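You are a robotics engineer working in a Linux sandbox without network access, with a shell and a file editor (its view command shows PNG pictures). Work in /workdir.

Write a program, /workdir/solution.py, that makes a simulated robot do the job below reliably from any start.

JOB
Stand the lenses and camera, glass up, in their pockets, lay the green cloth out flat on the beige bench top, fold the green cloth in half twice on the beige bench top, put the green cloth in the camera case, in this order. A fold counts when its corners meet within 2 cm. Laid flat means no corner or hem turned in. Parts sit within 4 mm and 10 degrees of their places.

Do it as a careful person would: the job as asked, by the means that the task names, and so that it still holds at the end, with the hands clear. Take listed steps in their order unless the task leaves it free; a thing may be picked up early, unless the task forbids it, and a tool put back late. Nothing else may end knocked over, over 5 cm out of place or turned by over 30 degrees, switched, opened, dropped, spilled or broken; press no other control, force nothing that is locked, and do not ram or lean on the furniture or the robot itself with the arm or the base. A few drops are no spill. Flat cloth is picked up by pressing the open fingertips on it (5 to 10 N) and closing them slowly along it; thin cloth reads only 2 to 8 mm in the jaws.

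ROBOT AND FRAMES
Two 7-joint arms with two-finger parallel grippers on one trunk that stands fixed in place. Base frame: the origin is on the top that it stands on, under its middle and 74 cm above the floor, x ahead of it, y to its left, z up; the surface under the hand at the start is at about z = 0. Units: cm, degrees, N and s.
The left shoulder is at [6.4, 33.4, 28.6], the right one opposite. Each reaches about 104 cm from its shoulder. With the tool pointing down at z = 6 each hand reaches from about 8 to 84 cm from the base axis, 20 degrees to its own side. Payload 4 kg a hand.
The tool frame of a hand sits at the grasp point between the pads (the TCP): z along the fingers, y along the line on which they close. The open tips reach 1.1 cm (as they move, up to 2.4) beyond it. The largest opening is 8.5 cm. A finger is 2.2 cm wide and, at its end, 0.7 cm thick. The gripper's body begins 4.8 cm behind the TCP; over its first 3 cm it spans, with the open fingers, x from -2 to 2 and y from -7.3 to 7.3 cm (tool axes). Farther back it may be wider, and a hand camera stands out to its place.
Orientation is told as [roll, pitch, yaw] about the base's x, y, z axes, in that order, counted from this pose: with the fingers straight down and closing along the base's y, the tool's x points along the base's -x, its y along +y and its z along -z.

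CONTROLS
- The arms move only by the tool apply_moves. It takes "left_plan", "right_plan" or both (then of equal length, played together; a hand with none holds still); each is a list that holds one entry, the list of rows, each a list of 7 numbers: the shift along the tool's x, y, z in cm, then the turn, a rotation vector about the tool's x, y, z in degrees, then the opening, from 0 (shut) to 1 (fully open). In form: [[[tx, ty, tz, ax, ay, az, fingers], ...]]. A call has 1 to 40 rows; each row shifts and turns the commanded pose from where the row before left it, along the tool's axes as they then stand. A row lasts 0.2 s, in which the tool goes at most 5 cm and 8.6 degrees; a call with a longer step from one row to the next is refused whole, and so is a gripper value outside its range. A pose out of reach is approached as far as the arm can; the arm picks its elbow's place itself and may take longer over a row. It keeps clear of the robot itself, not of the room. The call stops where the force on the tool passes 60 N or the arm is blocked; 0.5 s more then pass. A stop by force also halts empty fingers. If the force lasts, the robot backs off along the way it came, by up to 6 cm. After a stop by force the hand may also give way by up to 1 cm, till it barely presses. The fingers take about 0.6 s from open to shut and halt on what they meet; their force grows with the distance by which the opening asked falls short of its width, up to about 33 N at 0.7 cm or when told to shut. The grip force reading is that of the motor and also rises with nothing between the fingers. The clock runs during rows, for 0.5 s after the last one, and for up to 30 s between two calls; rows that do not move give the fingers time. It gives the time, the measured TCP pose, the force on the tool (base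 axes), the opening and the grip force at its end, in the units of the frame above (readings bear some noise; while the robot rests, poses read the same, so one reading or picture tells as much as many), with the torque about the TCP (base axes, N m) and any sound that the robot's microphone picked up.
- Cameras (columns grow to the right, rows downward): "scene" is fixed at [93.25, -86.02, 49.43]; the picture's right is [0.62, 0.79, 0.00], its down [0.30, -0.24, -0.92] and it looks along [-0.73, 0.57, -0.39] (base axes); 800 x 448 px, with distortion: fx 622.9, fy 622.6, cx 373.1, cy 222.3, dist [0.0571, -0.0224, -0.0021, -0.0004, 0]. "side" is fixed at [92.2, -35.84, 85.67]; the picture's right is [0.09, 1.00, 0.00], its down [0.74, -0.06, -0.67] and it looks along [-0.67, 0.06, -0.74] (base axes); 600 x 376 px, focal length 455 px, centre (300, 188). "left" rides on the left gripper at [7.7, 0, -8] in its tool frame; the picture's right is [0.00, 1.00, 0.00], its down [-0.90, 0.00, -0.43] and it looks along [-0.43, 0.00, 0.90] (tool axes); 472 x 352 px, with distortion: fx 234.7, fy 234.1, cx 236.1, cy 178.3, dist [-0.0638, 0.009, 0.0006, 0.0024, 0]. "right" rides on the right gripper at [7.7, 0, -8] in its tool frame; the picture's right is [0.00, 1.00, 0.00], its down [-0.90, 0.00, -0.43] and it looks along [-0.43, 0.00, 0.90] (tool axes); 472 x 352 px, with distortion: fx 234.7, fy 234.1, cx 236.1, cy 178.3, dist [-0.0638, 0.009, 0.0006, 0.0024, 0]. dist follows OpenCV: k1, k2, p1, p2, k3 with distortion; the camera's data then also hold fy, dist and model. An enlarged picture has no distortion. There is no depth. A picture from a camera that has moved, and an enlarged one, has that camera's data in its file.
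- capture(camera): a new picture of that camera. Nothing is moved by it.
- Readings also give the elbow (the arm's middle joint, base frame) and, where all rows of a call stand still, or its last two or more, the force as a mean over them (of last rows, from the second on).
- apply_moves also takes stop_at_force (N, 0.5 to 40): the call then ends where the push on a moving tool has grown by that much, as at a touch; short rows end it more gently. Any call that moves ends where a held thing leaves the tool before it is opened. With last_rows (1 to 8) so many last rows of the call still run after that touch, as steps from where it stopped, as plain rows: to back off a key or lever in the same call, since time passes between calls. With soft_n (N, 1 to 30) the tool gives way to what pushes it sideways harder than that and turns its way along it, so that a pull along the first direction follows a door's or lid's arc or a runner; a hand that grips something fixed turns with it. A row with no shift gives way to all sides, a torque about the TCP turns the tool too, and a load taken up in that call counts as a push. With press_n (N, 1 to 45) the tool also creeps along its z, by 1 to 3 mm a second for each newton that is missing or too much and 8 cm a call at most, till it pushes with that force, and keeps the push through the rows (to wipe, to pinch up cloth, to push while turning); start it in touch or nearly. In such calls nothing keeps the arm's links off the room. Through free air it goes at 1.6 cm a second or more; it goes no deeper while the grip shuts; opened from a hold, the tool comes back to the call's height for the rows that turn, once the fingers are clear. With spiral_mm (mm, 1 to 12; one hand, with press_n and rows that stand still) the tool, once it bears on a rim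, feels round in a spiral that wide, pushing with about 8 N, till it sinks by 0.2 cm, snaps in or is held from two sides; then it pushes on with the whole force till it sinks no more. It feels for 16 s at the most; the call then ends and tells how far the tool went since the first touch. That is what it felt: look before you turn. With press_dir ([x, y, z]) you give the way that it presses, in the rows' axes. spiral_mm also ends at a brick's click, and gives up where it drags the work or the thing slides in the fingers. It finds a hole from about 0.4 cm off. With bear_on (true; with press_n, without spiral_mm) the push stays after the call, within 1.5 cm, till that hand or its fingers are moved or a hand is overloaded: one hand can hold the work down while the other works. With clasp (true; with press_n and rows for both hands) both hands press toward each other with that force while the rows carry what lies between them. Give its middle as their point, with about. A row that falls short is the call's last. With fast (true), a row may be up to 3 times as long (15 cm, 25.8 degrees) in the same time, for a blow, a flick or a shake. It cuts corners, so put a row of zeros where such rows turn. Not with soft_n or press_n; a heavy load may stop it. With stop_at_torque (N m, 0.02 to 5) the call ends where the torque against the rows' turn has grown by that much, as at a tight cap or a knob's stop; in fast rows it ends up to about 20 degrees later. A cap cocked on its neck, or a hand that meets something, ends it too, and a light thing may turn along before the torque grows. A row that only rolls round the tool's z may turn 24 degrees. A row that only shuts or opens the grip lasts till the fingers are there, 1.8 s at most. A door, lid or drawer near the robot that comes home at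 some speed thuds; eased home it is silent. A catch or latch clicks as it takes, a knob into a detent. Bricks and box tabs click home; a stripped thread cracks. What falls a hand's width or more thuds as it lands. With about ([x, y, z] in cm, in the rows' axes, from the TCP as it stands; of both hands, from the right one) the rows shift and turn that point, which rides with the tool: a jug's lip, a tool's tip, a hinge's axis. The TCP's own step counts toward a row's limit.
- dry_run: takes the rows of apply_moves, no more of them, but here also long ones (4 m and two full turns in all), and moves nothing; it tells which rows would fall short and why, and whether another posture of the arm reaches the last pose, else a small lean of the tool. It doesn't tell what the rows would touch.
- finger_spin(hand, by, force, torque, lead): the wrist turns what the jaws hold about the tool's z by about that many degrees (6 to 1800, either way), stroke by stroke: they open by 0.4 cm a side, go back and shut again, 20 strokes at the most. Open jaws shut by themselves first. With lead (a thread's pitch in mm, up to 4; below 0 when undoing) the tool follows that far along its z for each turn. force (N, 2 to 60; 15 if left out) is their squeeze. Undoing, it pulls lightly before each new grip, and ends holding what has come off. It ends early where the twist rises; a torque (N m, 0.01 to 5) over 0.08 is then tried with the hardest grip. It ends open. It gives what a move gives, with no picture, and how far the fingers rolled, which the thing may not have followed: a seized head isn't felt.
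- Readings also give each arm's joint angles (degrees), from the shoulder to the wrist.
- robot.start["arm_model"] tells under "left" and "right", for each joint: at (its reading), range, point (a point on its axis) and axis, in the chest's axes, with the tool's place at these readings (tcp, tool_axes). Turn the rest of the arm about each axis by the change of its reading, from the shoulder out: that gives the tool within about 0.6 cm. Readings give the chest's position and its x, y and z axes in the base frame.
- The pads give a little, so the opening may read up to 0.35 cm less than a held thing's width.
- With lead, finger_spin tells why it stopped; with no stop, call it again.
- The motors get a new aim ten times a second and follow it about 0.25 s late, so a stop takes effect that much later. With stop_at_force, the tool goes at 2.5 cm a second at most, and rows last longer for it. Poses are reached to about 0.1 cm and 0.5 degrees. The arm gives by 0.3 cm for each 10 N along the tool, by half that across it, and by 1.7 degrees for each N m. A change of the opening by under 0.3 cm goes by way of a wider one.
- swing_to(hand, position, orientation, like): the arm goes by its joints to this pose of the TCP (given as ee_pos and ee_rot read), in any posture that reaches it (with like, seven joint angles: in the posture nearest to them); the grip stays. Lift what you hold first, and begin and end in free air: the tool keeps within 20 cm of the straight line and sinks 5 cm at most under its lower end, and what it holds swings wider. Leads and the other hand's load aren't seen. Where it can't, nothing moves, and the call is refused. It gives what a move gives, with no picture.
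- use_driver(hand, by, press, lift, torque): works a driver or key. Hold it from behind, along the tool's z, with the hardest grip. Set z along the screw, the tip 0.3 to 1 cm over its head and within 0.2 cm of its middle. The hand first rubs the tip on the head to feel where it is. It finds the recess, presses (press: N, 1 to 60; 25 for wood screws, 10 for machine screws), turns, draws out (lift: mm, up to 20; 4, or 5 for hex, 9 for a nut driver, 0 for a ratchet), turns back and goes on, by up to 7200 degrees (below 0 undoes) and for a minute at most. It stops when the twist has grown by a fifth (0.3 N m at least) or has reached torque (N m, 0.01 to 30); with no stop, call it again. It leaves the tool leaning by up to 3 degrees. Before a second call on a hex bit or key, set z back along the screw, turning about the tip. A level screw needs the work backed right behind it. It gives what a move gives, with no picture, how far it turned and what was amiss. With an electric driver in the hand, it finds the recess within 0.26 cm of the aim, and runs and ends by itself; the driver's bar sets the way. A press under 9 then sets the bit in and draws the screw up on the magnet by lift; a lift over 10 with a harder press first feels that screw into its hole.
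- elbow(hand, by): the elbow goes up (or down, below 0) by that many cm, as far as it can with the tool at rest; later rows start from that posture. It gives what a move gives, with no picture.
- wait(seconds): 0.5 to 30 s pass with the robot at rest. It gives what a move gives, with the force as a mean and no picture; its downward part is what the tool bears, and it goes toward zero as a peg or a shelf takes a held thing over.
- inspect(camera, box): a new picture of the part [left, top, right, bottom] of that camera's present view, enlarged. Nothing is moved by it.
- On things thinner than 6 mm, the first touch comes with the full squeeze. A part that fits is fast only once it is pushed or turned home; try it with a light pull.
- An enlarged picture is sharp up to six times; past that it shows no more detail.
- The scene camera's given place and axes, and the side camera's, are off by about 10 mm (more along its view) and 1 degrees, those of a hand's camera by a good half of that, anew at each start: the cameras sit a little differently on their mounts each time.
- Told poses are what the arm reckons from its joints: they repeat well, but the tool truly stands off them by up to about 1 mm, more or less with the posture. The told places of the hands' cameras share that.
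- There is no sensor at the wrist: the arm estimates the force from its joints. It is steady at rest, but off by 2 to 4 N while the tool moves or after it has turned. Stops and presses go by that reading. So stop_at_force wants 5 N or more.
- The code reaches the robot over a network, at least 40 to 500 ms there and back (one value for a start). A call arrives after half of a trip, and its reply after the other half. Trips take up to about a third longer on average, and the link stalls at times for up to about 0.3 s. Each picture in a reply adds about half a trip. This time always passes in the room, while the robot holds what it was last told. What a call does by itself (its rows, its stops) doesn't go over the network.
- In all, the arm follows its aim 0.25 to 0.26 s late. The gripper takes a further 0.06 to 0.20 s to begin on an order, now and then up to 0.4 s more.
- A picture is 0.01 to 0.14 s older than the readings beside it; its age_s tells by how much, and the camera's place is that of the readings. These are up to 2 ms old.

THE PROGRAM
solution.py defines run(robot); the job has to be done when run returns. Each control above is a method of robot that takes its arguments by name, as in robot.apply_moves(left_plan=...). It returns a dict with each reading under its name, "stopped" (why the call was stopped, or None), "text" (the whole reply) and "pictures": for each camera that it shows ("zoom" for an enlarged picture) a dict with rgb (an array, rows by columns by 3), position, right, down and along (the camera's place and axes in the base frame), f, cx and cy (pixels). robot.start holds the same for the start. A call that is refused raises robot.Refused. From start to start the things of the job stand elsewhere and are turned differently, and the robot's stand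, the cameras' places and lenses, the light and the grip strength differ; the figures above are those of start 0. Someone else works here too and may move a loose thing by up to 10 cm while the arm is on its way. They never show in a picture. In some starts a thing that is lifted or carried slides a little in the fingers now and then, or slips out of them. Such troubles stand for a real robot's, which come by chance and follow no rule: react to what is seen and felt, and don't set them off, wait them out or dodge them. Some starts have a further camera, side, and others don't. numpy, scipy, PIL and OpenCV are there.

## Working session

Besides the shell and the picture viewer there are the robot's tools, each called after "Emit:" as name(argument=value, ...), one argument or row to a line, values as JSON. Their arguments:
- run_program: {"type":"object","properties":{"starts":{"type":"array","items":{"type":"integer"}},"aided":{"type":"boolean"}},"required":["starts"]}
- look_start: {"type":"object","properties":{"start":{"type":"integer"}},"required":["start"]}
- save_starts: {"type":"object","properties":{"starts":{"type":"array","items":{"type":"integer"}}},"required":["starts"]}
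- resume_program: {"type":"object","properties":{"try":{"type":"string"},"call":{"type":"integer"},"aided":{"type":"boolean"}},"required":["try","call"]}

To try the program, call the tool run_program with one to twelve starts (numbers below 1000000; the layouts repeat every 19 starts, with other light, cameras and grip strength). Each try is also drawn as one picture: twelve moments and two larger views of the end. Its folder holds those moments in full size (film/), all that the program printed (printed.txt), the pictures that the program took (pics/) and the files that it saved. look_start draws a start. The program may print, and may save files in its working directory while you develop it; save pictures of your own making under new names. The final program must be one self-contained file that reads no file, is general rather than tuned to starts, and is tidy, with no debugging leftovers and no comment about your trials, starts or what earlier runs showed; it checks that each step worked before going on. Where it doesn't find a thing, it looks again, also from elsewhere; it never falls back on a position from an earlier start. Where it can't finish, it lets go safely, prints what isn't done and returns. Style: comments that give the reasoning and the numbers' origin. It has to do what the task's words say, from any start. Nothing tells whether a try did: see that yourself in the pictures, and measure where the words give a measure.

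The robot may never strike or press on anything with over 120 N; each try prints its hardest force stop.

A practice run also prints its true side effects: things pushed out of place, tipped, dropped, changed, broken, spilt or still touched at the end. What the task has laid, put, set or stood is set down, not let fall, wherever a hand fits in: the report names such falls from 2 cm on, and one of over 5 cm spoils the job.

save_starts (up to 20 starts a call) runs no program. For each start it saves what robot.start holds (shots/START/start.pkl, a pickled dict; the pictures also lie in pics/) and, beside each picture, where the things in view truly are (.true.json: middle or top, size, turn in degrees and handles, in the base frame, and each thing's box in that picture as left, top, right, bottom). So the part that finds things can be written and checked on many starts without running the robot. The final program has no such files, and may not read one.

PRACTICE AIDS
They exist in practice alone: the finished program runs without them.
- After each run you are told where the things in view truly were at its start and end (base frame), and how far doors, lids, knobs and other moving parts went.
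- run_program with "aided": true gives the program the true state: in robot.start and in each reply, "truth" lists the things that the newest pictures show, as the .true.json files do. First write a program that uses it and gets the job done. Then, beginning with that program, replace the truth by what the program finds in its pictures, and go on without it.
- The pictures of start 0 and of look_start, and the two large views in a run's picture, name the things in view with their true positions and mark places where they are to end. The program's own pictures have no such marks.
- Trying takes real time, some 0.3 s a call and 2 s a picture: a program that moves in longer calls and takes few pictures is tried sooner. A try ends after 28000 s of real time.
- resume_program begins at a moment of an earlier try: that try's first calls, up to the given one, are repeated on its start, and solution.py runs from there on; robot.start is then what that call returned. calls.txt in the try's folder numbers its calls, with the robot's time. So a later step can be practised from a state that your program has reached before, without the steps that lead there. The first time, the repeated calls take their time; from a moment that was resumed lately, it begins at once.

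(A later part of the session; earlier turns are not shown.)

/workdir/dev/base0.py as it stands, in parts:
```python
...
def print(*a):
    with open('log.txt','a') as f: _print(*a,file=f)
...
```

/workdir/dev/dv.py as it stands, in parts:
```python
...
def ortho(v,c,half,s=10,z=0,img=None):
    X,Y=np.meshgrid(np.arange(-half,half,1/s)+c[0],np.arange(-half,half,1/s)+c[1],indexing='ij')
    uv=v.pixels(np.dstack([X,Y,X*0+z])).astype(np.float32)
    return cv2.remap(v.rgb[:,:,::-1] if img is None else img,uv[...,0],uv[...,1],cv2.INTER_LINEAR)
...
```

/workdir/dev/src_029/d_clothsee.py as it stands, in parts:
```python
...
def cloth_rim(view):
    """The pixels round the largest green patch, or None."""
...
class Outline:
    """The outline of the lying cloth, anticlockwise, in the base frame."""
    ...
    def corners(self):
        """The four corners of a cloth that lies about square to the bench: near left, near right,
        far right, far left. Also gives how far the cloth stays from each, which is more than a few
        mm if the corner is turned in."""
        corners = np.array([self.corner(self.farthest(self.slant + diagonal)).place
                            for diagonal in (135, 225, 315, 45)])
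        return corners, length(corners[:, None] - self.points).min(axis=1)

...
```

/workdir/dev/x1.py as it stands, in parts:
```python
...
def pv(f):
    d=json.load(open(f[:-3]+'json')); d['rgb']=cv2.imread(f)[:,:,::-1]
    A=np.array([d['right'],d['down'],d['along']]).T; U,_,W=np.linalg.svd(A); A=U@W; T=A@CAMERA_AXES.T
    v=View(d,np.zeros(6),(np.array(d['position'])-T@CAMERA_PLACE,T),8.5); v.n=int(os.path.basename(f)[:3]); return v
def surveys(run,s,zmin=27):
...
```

Emit:
run_program(
  starts=[210,211,212,213,214,215,216,217,218,219],
)

```text
start 210: the program ran to its end; ended at 1173 s after 445 calls; force stops 0; side effects: none; picture: runs/029_start210/film.png
truly, at the start (base frame, cm): silver lens middle [51.8, 7.2, 2.8], turned 45.0 degrees; black lens middle [33.1, 8.6, 3.6], turned 64.0 degrees; gold lens middle [43.8, 23.5, 2.1], turned -167.0 degrees; blue camera middle [40.0, 14.5, 2.0], turned 169.0 degrees; green cloth middle [28.1, -77.1, 1.7], its own corners [[29.9, -85.4, 0.1], [19.5, -80.7, 0.2], [36.5, -66.8, 0.1], [33.5, -82.6, 0.1]], 23% lying open; beige bench top top [16.5, -19.5, 0.0], turned 90.0 degrees; camera case top [39.9, -9.0, 1.3], turned 90.0 degrees; camera kit board middle [36.5, -4.5, 0.5], turned 90.0 degrees; camera case middle [36.5, -9.0, 2.2], turned 90.0 degrees
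truly, at the end (base frame, cm): silver lens middle [24.9, -17.4, 3.6], turned 69.0 degrees; black lens middle [24.9, -11.7, 4.4], turned 63.0 degrees; gold lens middle [24.9, -6.2, 3.8], turned -171.0 degrees; blue camera middle [25.0, -0.8, 3.7], turned -90.0 degrees; green cloth middle [39.4, -8.7, 1.9], its own corners [[31.0, 0.0, 1.5], [30.6, -1.3, 1.4], [31.5, -0.1, 1.4], [32.2, -1.3, 1.7]], 25% lying open; beige bench top top [16.5, -19.5, 0.0], turned 90.0 degrees; camera case top [39.9, -9.0, 1.3], turned 90.0 degrees
Looking again: the silver lens doesn't go into its pocket
The cloth is untidy.
The cloth is untidy.
The cloth is flat.
Looking again: stopped in row 14 (left hand): the held thing left the tool; the commanded pose is now the measured one.
The cloth is untidy.
Looking again: the lowest point wasn't the next corner.
The cloth is untidy.
The cloth is untidy.
The cloth is untidy.
The cloth is untidy.
The cloth is flat.
The cloth is folded once.
The cloth is folded twice.
The cloth is in the case.
All done.

start 211: the program ran to its end; ended at 780 s after 304 calls; force stops 0; side effects: none; picture: runs/029_start211/film.png
truly, at the start (base frame, cm): silver lens middle [42.5, 14.3, 1.9], turned -89.0 degrees; black lens middle [38.0, 8.0, 3.6], turned -99.0 degrees; gold lens middle [54.9, 10.7, 2.1], turned 26.0 degrees; blue camera middle [34.6, 19.2, 2.0], turned 90.0 degrees; green cloth middle [24.6, -73.0, 1.5], its own corners [[24.4, -80.4, 0.1], [15.1, -78.6, 0.1], [33.2, -68.0, 0.1], [28.7, -79.7, 0.2]], 25% lying open; beige bench top top [16.5, -19.5, 0.0], turned 90.0 degrees; camera case top [39.9, -9.0, 1.3], turned 90.0 degrees; camera kit board middle [36.5, -4.5, 0.5], turned 90.0 degrees; camera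 case middle [36.5, -9.0, 2.2], turned 90.0 degrees
truly, at the end (base frame, cm): silver lens middle [24.9, -17.3, 3.6], turned -65.0 degrees; black lens middle [25.0, -11.8, 4.4], turned 103.0 degrees; gold lens middle [24.9, -6.2, 3.8], turned -48.0 degrees; blue camera middle [24.9, -0.7, 3.7], turned 90.0 degrees; green cloth middle [39.8, -8.8, 1.6], its own corners [[31.5, -0.3, 2.2], [31.5, -1.0, 2.1], [30.9, -0.8, 1.5], [31.7, -0.4, 2.3]], 26% lying open; beige bench top top [16.5, -19.5, 0.0], turned 90.0 degrees; camera case top [39.9, -9.0, 1.3], turned 90.0 degrees
Looking again: stopped in row 7 (left hand): the held thing left the tool; the commanded pose is now the measured one
Looking again: stopped in row 7 (left hand): the held thing left the tool; the commanded pose is now the measured one
Looking again: the silver lens doesn't go into its pocket
The cloth is untidy.
Trouble: the cloth can't be got at.
The cloth is flat.
The cloth is folded once.
The cloth is folded twice.
The cloth is in the case.
All done.

start 212: the program ran to its end; ended at 568 s after 252 calls; force stops 0; side effects: none; picture: runs/029_start212/film.png
truly, at the start (base frame, cm): silver lens middle [53.8, 49.9, 1.9], turned -162.0 degrees; black lens middle [36.7, 40.5, 3.6], turned -156.0 degrees; gold lens middle [31.6, 35.6, 3.0], turned 71.0 degrees; blue camera middle [42.8, 44.6, 2.4], turned -61.0 degrees; green cloth middle [23.2, -37.6, 2.0], its own corners [[19.7, -47.1, 0.1], [14.1, -37.3, 0.2], [32.0, -37.2, 0.1], [25.2, -44.0, 0.1]], 22% lying open; beige bench top top [16.5, 10.5, 0.0], turned 90.0 degrees; camera case top [39.9, 21.0, 1.3], turned 90.0 degrees; camera case middle [36.5, 21.0, 2.2], turned 90.0 degrees; camera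 kit board middle [36.5, 25.5, 0.5], turned 90.0 degrees
truly, at the end (base frame, cm): silver lens middle [24.9, 12.7, 3.6], turned 166.0 degrees; black lens middle [24.9, 18.3, 4.4], turned 145.0 degrees; gold lens middle [25.0, 23.8, 3.8], turned 99.0 degrees; blue camera middle [25.0, 29.4, 3.7], turned -90.0 degrees; green cloth middle [39.9, 21.8, 1.6], its own corners [[31.7, 29.5, 2.3], [30.7, 29.6, 1.4], [31.0, 29.8, 1.5], [31.3, 29.9, 1.6]], 26% lying open; beige bench top top [16.5, 10.5, 0.0], turned 90.0 degrees; camera case top [39.9, 21.0, 1.3], turned 90.0 degrees
The cloth is untidy.
The cloth is untidy.
The cloth is flat.
The cloth is folded once.
The cloth is folded twice.
The cloth is in the case.
All done.

start 213: the program ran to its end; ended at 707 s after 259 calls; force stops 0; side effects: none; picture: runs/029_start213/film.png
truly, at the start (base frame, cm): silver lens middle [51.7, 13.4, 2.4], turned 142.0 degrees; black lens middle [29.2, 6.0, 3.6], turned -3.0 degrees; gold lens middle [33.8, 15.3, 1.1], turned -179.0 degrees; blue camera middle [26.1, 21.8, 2.0], turned -97.0 degrees; green cloth middle [26.1, -71.9, 1.7], its own corners [[26.2, -82.3, 0.1], [17.0, -76.5, 0.1], [33.8, -69.0, 0.1], [29.9, -76.2, 0.2]], 22% lying open; beige bench top top [16.5, -19.5, 0.0], turned 90.0 degrees; camera case top [39.9, -9.0, 1.3], turned 90.0 degrees; camera kit board middle [36.5, -4.5, 0.5], turned 90.0 degrees; camera case middle [36.5, -9.0, 2.2], turned 90.0 degrees
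truly, at the end (base frame, cm): silver lens middle [24.9, -17.4, 3.6], turned 144.0 degrees; black lens middle [25.0, -11.8, 4.4], turned -130.0 degrees; gold lens middle [24.9, -6.2, 3.8], turned -141.0 degrees; blue camera middle [24.9, -0.6, 3.7], turned -90.0 degrees; green cloth middle [39.3, -8.9, 1.6], its own corners [[32.0, -0.2, 1.7], [31.0, -0.3, 1.4], [31.0, -0.3, 1.5], [31.5, -0.1, 1.5]], 26% lying open; beige bench top top [16.5, -19.5, 0.0], turned 90.0 degrees; camera case top [39.9, -9.0, 1.3], turned 90.0 degrees
The cloth is untidy.
The cloth is untidy.
The cloth is flat.
The cloth is folded once.
The cloth is folded twice.
The cloth is in the case.
All done.

start 214: the program ran to its end; ended at 561 s after 249 calls; force stops 0; side effects: none; picture: runs/029_start214/film.png
truly, at the start (base frame, cm): silver lens middle [45.8, 10.8, 2.8], turned 53.0 degrees; black lens middle [27.7, 6.5, 3.6], turned -69.0 degrees; gold lens middle [54.3, 6.0, 2.1], turned 79.0 degrees; blue camera middle [29.8, 21.2, 2.0], turned 48.0 degrees; green cloth middle [21.8, -78.6, 2.0], its own corners [[21.3, -86.5, 0.1], [12.6, -82.6, 1.3], [27.6, -73.3, 0.3], [23.7, -85.7, 0.1]], 19% lying open; beige bench top top [16.5, -19.5, 0.0], turned 90.0 degrees; camera case top [39.9, -9.0, 1.3], turned 90.0 degrees; camera kit board middle [36.5, -4.5, 0.5], turned 90.0 degrees; camera case middle [36.5, -9.0, 2.2], turned 90.0 degrees
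truly, at the end (base frame, cm): silver lens middle [24.9, -17.3, 3.6], turned 30.0 degrees; black lens middle [25.0, -11.7, 4.4], turned 132.0 degrees; gold lens middle [24.9, -6.2, 3.8], turned 30.0 degrees; blue camera middle [25.0, -0.7, 3.7], turned 90.0 degrees; green cloth middle [39.5, -8.8, 1.6], its own corners [[32.0, 0.2, 2.0], [31.8, 0.0, 1.9], [31.0, -0.6, 1.4], [31.5, -0.2, 1.4]], 26% lying open; beige bench top top [16.5, -19.5, 0.0], turned 90.0 degrees; camera case top [39.9, -9.0, 1.3], turned 90.0 degrees
The cloth is untidy.
The cloth is untidy.
The cloth is flat.
The cloth is folded once.
The cloth is folded twice.
The cloth is in the case.
All done.

start 215: the program ran to its end; ended at 1800 s after 677 calls; force stops 0; side effects: none; picture: runs/029_start215/film.png
truly, at the start (base frame, cm): silver lens middle [44.6, 14.4, 1.9], turned 19.0 degrees; black lens middle [51.6, 14.8, 1.4], turned -175.0 degrees; gold lens middle [33.3, 14.7, 1.1], turned -179.0 degrees; blue camera middle [55.5, 5.9, 2.0], turned 180.0 degrees; green cloth middle [28.1, -74.6, 1.9], its own corners [[26.9, -81.3, 0.1], [18.8, -74.3, 0.1], [39.7, -71.5, 0.1], [30.5, -81.5, 0.2]], 22% lying open; beige bench top top [16.5, -19.5, 0.0], turned 90.0 degrees; camera case top [39.9, -9.0, 1.3], turned 90.0 degrees; camera kit board middle [36.5, -4.5, 0.5], turned 90.0 degrees; camera case middle [36.5, -9.0, 2.2], turned 90.0 degrees
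truly, at the end (base frame, cm): silver lens middle [24.9, -17.4, 3.6], turned -7.0 degrees; black lens middle [24.9, -11.8, 4.4], turned 141.0 degrees; gold lens middle [24.9, -6.3, 3.8], turned -141.0 degrees; blue camera middle [25.0, -0.6, 3.7], turned 90.0 degrees; green cloth middle [35.7, -41.1, 0.2], its own corners [[27.0, -58.2, 1.2], [54.3, -36.7, 0.2], [54.8, -36.6, 0.1], [26.8, -58.1, 0.7]], 51% lying open; beige bench top top [16.5, -19.5, 0.0], turned 90.0 degrees; camera case top [39.9, -9.0, 1.3], turned 90.0 degrees
The cloth is untidy.
The cloth is untidy.
The cloth is untidy.
The cloth is flat.
The cloth is untidy.
The cloth is untidy.
The cloth is untidy.
The cloth is untidy.
The cloth is flat.
The cloth is folded once.
The cloth is untidy.
Looking again: the cloth's tail can't be got hold of.
The cloth is untidy.
Looking again: the cloth isn't where it was.
The cloth is untidy.
Looking again: the cloth's tail can't be got hold of.
The cloth is untidy.
Looking again: the cloth isn't where it was.
The cloth is untidy.
The cloth is untidy.
The cloth is untidy.
The cloth is flat.
Not done: the first fold; the second fold; putting the cloth in the case.

start 216: the program ran to its end; ended at 649 s after 275 calls; force stops 0; side effects: none; picture: runs/029_start216/film.png
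truly, at the start (base frame, cm): silver lens middle [48.7, 40.1, 2.8], turned -154.0 degrees; black lens middle [21.4, 36.6, 3.6], turned -179.0 degrees; gold lens middle [40.2, 41.5, 3.0], turned -92.0 degrees; blue camera middle [35.6, 39.5, 2.9], turned -159.0 degrees; green cloth middle [28.6, -42.7, 1.8], its own corners [[27.4, -50.4, 0.1], [19.2, -44.1, 0.3], [39.7, -37.8, 0.1], [30.5, -50.1, 0.2]], 26% lying open; beige bench top top [16.5, 10.5, 0.0], turned 90.0 degrees; camera case top [39.9, 21.0, 1.3], turned 90.0 degrees; camera kit board middle [36.5, 25.5, 0.5], turned 90.0 degrees; camera case middle [36.5, 21.0, 2.2], turned 90.0 degrees
truly, at the end (base frame, cm): silver lens middle [24.8, 12.7, 3.6], turned 157.0 degrees; black lens middle [24.9, 18.3, 4.4], turned 161.0 degrees; gold lens middle [24.9, 23.8, 3.8], turned -157.0 degrees; blue camera middle [24.9, 29.4, 3.7], turned -90.0 degrees; green cloth middle [39.6, 21.2, 1.6], its own corners [[31.3, 29.8, 1.9], [31.7, 29.6, 1.4], [30.8, 29.2, 1.5], [32.6, 28.1, 1.6]], 27% lying open; beige bench top top [16.5, 10.5, 0.0], turned 90.0 degrees; camera case top [39.9, 21.0, 1.3], turned 90.0 degrees
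Looking again: the silver lens isn't where it was
The cloth is untidy.
The cloth is untidy.
The cloth is flat.
The cloth is folded once.
The cloth is folded twice.
The cloth is in the case.
All done.

start 217: the program ran to its end; ended at 657 s after 266 calls; force stops 0; side effects: none; picture: runs/029_start217/film.png
truly, at the start (base frame, cm): silver lens middle [35.2, 43.5, 2.4], turned -64.0 degrees; black lens middle [25.1, 37.3, 3.6], turned 90.0 degrees; gold lens middle [32.8, 35.4, 3.0], turned 102.0 degrees; blue camera middle [42.6, 45.4, 1.5], turned -87.0 degrees; green cloth middle [22.5, -44.7, 1.7], its own corners [[17.1, -51.1, 0.1], [12.2, -42.0, 0.1], [34.3, -44.4, 0.1], [21.1, -51.2, 2.8]], 24% lying open; beige bench top top [16.5, 10.5, 0.0], turned 90.0 degrees; camera case top [39.9, 21.0, 1.3], turned 90.0 degrees; camera kit board middle [36.5, 25.5, 0.5], turned 90.0 degrees; camera case middle [36.5, 21.0, 2.2], turned 90.0 degrees
truly, at the end (base frame, cm): silver lens middle [24.9, 12.7, 3.6], turned -150.0 degrees; black lens middle [24.9, 18.2, 4.4], turned 86.0 degrees; gold lens middle [25.0, 23.8, 3.8], turned 122.0 degrees; blue camera middle [25.0, 29.4, 3.7], turned -90.0 degrees; green cloth middle [39.6, 20.8, 1.6], its own corners [[31.4, 30.0, 1.8], [32.4, 29.2, 1.4], [31.0, 29.0, 1.4], [31.3, 29.6, 1.4]], 26% lying open; beige bench top top [16.5, 10.5, 0.0], turned 90.0 degrees; camera case top [39.9, 21.0, 1.3], turned 90.0 degrees
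The cloth is untidy.
The cloth is untidy.
The cloth is flat.
The cloth is folded once.
The cloth is folded twice.
The cloth is in the case.
All done.

start 218: the program ran to its end; ended at 606 s after 257 calls; force stops 0; side effects: none; picture: runs/029_start218/film.png
truly, at the start (base frame, cm): silver lens middle [40.1, 47.8, 1.9], turned 0.0 degrees; black lens middle [35.3, 44.7, 1.4], turned 0.0 degrees; gold lens middle [36.4, 54.1, 2.1], turned 20.0 degrees; blue camera middle [55.5, 36.3, 2.4], turned -109.0 degrees; green cloth middle [24.8, -38.3, 1.6], its own corners [[21.4, -46.1, 0.1], [14.0, -38.5, 1.0], [39.0, -30.8, 0.1], [25.1, -45.9, 0.3]], 28% lying open; beige bench top top [16.5, 10.5, 0.0], turned 90.0 degrees; camera case top [39.9, 21.0, 1.3], turned 90.0 degrees; camera kit board middle [36.5, 25.5, 0.5], turned 90.0 degrees; camera case middle [36.5, 21.0, 2.2], turned 90.0 degrees
truly, at the end (base frame, cm): silver lens middle [24.9, 12.7, 3.6], turned -77.0 degrees; black lens middle [24.9, 18.2, 4.4], turned -94.0 degrees; gold lens middle [24.9, 23.8, 3.8], turned -1.0 degrees; blue camera middle [24.8, 29.4, 3.7], turned -89.0 degrees; green cloth middle [39.5, 21.2, 1.6], its own corners [[31.6, 29.5, 2.6], [31.2, 29.5, 1.4], [31.3, 29.8, 1.5], [31.2, 29.5, 1.5]], 26% lying open; beige bench top top [16.5, 10.5, 0.0], turned 90.0 degrees; camera case top [39.9, 21.0, 1.3], turned 90.0 degrees
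The cloth is untidy.
The cloth is untidy.
The cloth is flat.
The cloth is folded once.
The cloth is folded twice.
The cloth is in the case.
All done.

start 219: the program ran to its end; ended at 632 s after 263 calls; force stops 0; side effects: none; picture: runs/029_start219/film.png
truly, at the start (base frame, cm): silver lens middle [47.6, 13.6, 2.4], turned -94.0 degrees; black lens middle [38.4, 7.1, 3.6], turned 174.0 degrees; gold lens middle [52.4, 10.8, 3.0], turned -122.0 degrees; blue camera middle [33.6, 14.6, 2.4], turned -169.0 degrees; green cloth middle [24.9, -75.2, 1.8], its own corners [[23.6, -84.9, 0.1], [15.5, -78.7, 0.1], [34.7, -73.0, 0.1], [26.4, -82.2, 0.2]], 24% lying open; beige bench top top [16.5, -19.5, 0.0], turned 90.0 degrees; camera case top [39.9, -9.0, 1.3], turned 90.0 degrees; camera kit board middle [36.5, -4.5, 0.5], turned 90.0 degrees; camera case middle [36.5, -9.0, 2.2], turned 90.0 degrees
truly, at the end (base frame, cm): silver lens middle [24.9, -17.3, 3.6], turned -110.0 degrees; black lens middle [25.0, -11.8, 4.4], turned 149.0 degrees; gold lens middle [24.9, -6.2, 3.8], turned -108.0 degrees; blue camera middle [25.0, -0.8, 3.7], turned -90.0 degrees; green cloth middle [40.0, -8.9, 1.8], its own corners [[31.3, -0.7, 1.5], [31.1, -0.9, 1.5], [31.4, -0.9, 1.6], [31.4, -0.6, 1.7]], 24% lying open; beige bench top top [16.5, -19.5, 0.0], turned 90.0 degrees; camera case top [39.9, -9.0, 1.3], turned 90.0 degrees
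The cloth is untidy.
Trouble: the cloth can't be got at.
Trouble: the cloth can't be got at.
Trouble: the cloth can't be got at.
Looking again: the cloth's tail can't be got hold of.
The cloth is untidy.
Trouble: the fingers get no firm hold of the cloth.
The cloth is flat.
The cloth is folded once.
The cloth is folded twice.
The cloth is in the case.
All done.
```

```bash
cd /workdir/dev; python3 - <<'E'
import numpy as np, itertools
C={210:[[31.0,0.0,1.5],[30.6,-1.3,1.4],[31.5,-0.1,1.4],[32.2,-1.3,1.7]],
211:[[31.5,-0.3,2.2],[31.5,-1.0,2.1],[30.9,-0.8,1.5],[31.7,-0.4,2.3]],
212:[[31.7,29.5,2.3],[30.7,29.6,1.4],[31.0,29.8,1.5],[31.3,29.9,1.6]],
213:[[32.0,-0.2,1.7],[31.0,-0.3,1.4],[31.0,-0.3,1.5],[31.5,-0.1,1.5]],
214:[[32.0,0.2,2.0],[31.8,0.0,1.9],[31.0,-0.6,1.4],[31.5,-0.2,1.4]],
216:[[31.3,29.8,1.9],[31.7,29.6,1.4],[30.8,29.2,1.5],[32.6,28.1,1.6]],
217:[[31.4,30.0,1.8],[32.4,29.2,1.4],[31.0,29.0,1.4],[31.3,29.6,1.4]],
218:[[31.6,29.5,2.6],[31.2,29.5,1.4],[31.3,29.8,1.5],[31.2,29.5,1.5]],
219:[[31.3,-0.7,1.5],[31.1,-0.9,1.5],[31.4,-0.9,1.6],[31.4,-0.6,1.7]]}
for s,c in C.items():
    c=np.array(c); print(s,[round(float(np.linalg.norm(c[a]-c[b])),1) for a,b in itertools.combinations(range(4),2)])
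E
cat > x3.py <<'E'
from x1 import *
rows=[]
for s in sys.argv[2:]:
    S=list(surveys(sys.argv[1],s)); k=max(i for i,(v,o) in enumerate(S) if o.area>1100); ims=[]
    for v,o in S[k:k+7]:
        c,g=o.corners(); h=24 if o.area>500 else 14; im=ortho(v,o.middle[:2],h,110/h); im=cv2.resize(im,(220,220))
        for j,t in enumerate((f'{s} #{v.n} A{o.area:.0f}',' '.join('%.1f'%x for x in g))): cv2.putText(im,t,(2,12+200*j),0,0.42,(0,0,255),1,cv2.LINE_AA)
        ims.append(im)
    rows.append(np.hstack(ims+[0*ims[0]]*(7-len(ims))))
cv2.imwrite('m.png',np.vstack(rows))
E
timeout 100 python3 x3.py 029 210 211 212 213 214 216 217 218 219; ls ../runs/029_start216/pics | grep png | tail -22 | tr '\n' ' '
```

```text
210 [1.4, 0.5, 1.8, 1.5, 1.6, 1.4]
211 [0.7, 1.0, 0.2, 0.9, 0.7, 1.2]
212 [1.3, 1.1, 0.9, 0.4, 0.7, 0.3]
213 [1.0, 1.0, 0.5, 0.1, 0.5, 0.5]
214 [0.3, 1.4, 0.9, 1.1, 0.6, 0.6]
216 [0.7, 0.9, 2.2, 1.0, 1.8, 2.1]
217 [1.3, 1.1, 0.6, 1.4, 1.2, 0.7]
218 [1.3, 1.2, 1.2, 0.3, 0.1, 0.3]
219 [0.3, 0.2, 0.2, 0.3, 0.5, 0.3]
229_right.png 231_right.png 233_left.png 247_right.png 249_right.png 255_right.png 260_left.png 269_left.png 270_right.png 276_right.png 278_zoom.png 280_zoom.png 284_right.png 290_right.png 292_right.png 298_right.png 307_right.png 313_zoom.png 314_zoom.png 315_zoom.png 316_zoom.png 317_zoom.png 
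```

View /workdir/dev/m.png

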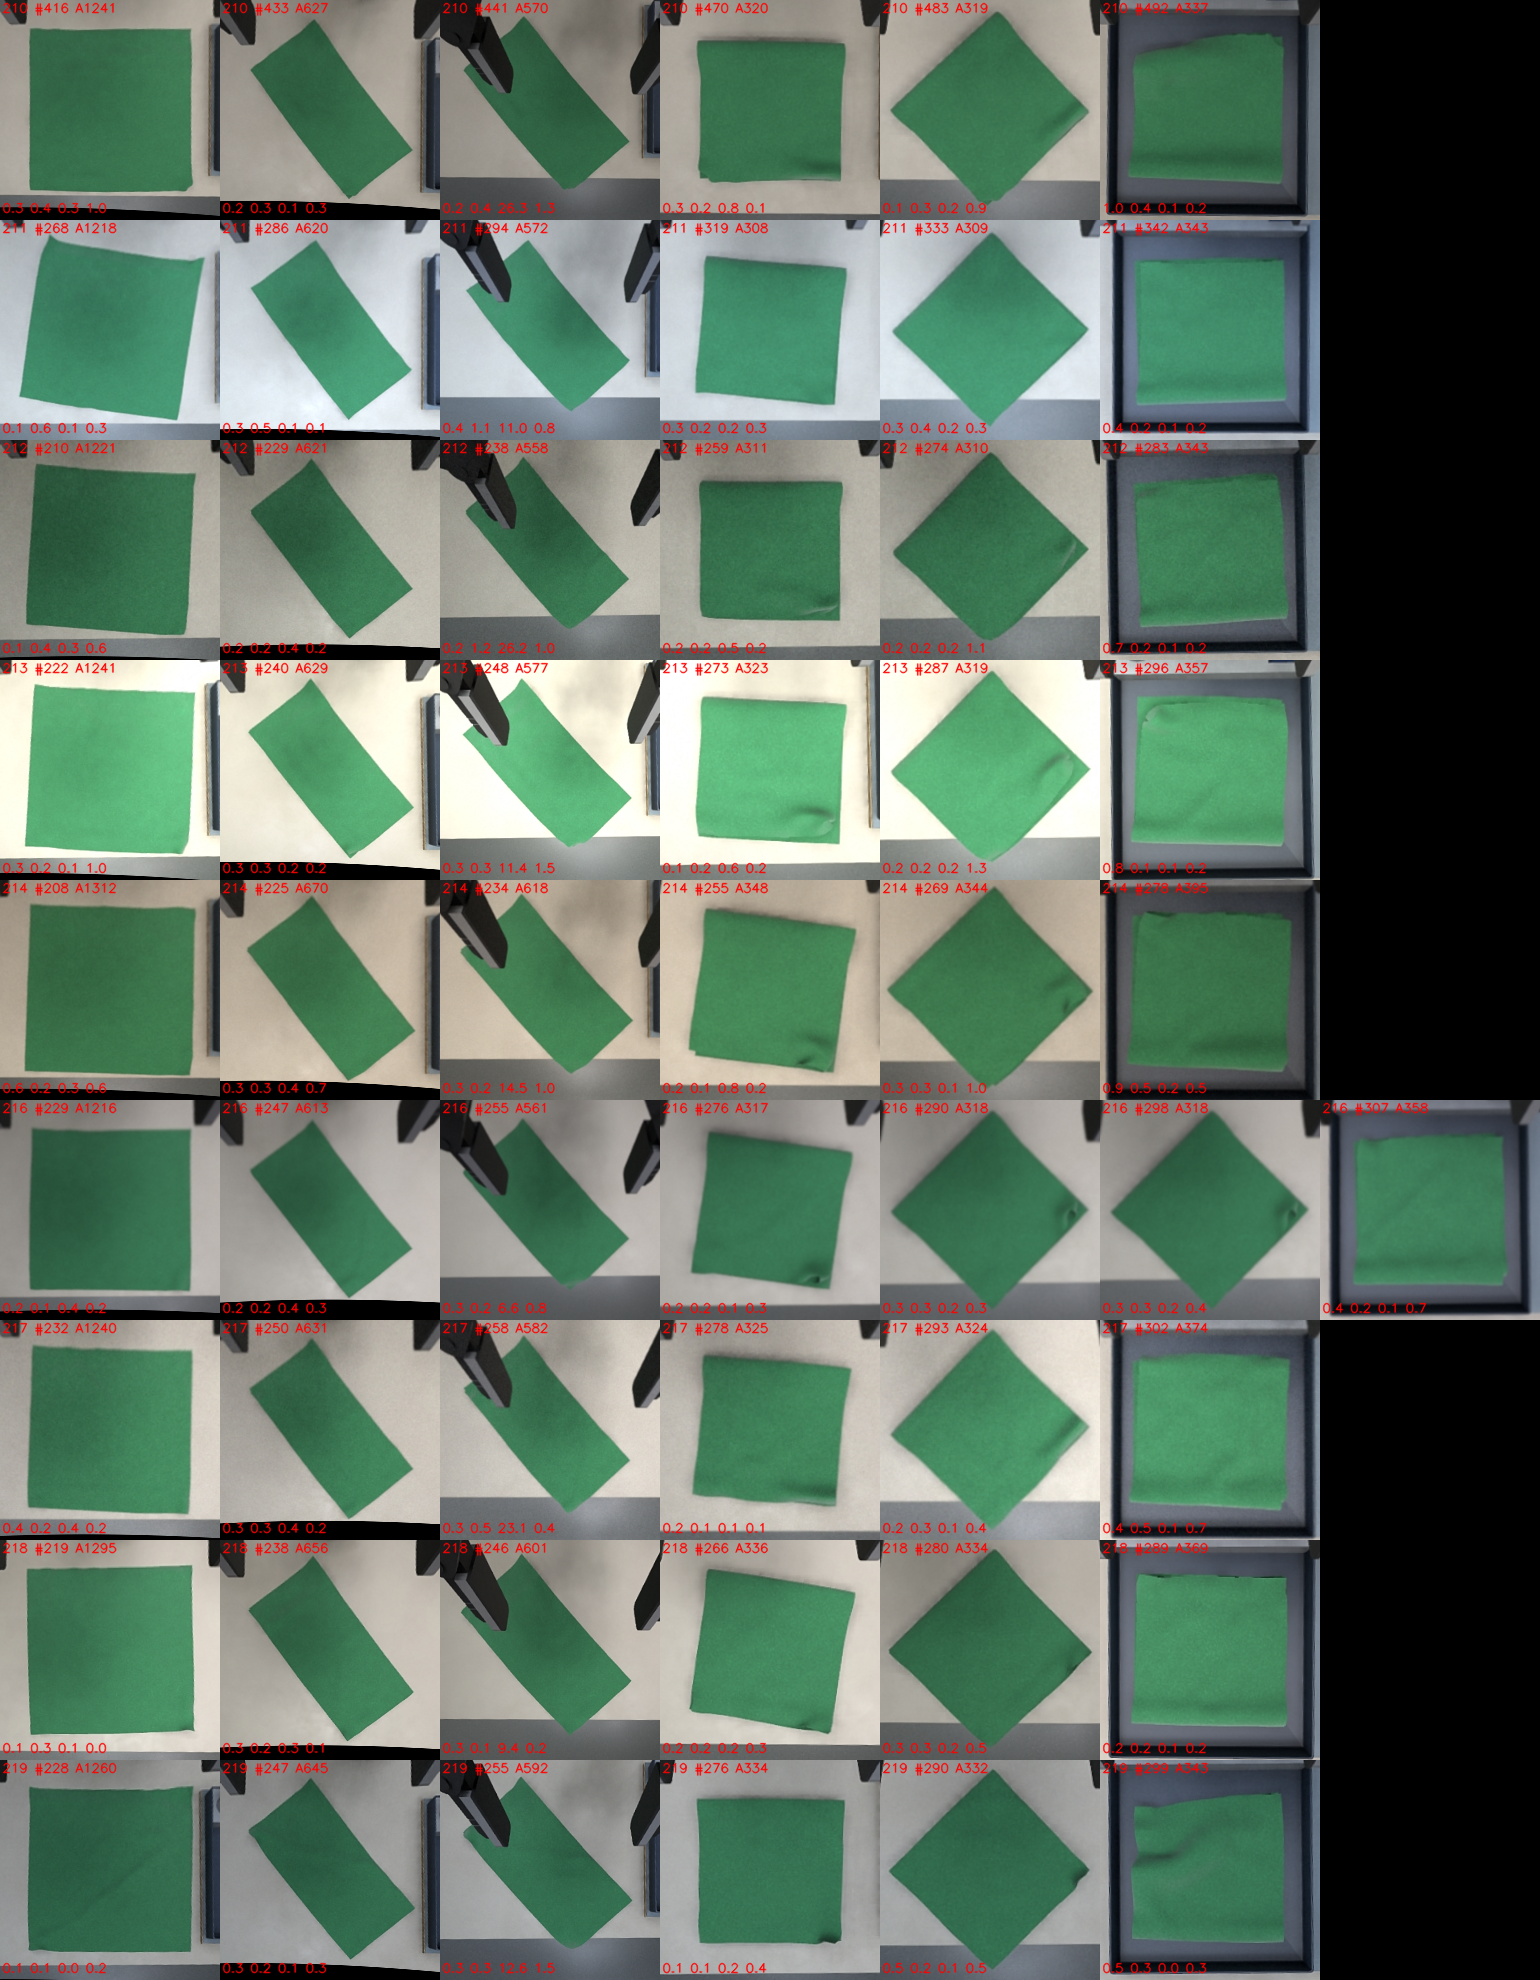

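View /workdir/runs/029_start216/film.png

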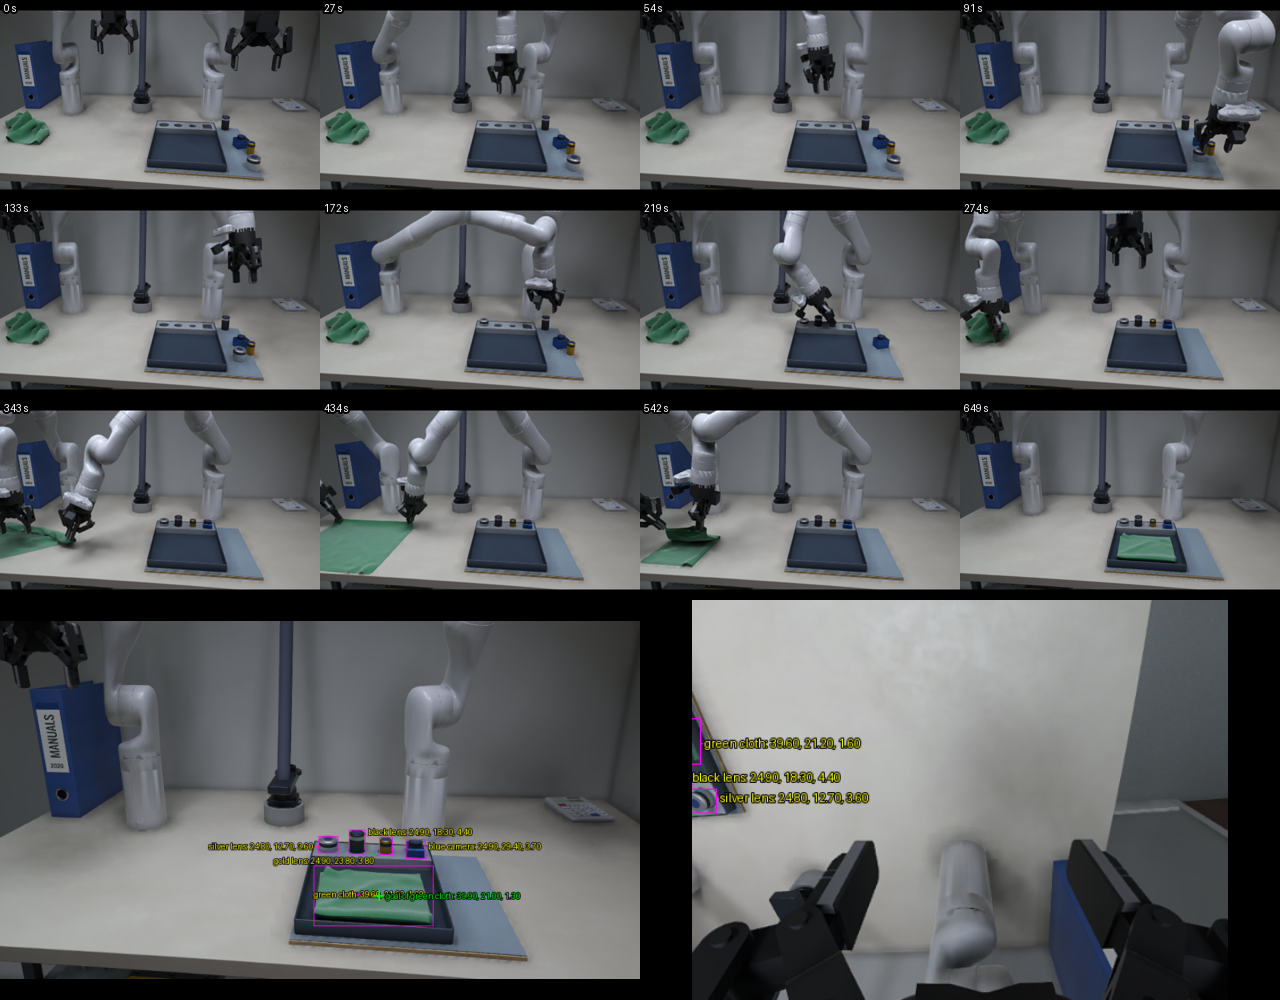

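```bash
cd /workdir/dev; timeout 60 python3 x1.py 029 215; cp m.png m215.png; timeout 100 python3 x3.py 028 198 199 200 201 202 203 206 207 208 209; cp m.png m028.png
cat > x4.py <<'E'
from x1 import *
ims=[]
for s,n in ((210,416),(213,222)):
    d=f'/workdir/runs/029_start{s}/pics/'; v=pv(d+f'{n}_right.png'); c=Outline(v,cloth_rim(v)).corners()[0][3]
    row=[ortho(v,c[:2]-(1.5,1.5),5,40)]
    for f in sorted(glob.glob(d+'*_left.png')+glob.glob(d+'*_right.png')):
        if n<int(os.path.basename(f)[:3])<=n+5: row.append(ortho(pv(f),c[:2]-(1.5,1.5),5,40))
    ims.append(np.hstack((row+[0*row[0]]*3)[:3]))
cv2.imwrite('m.png',np.vstack(ims))
E
timeout 60 python3 x4.py
```

```text
(no output)
```

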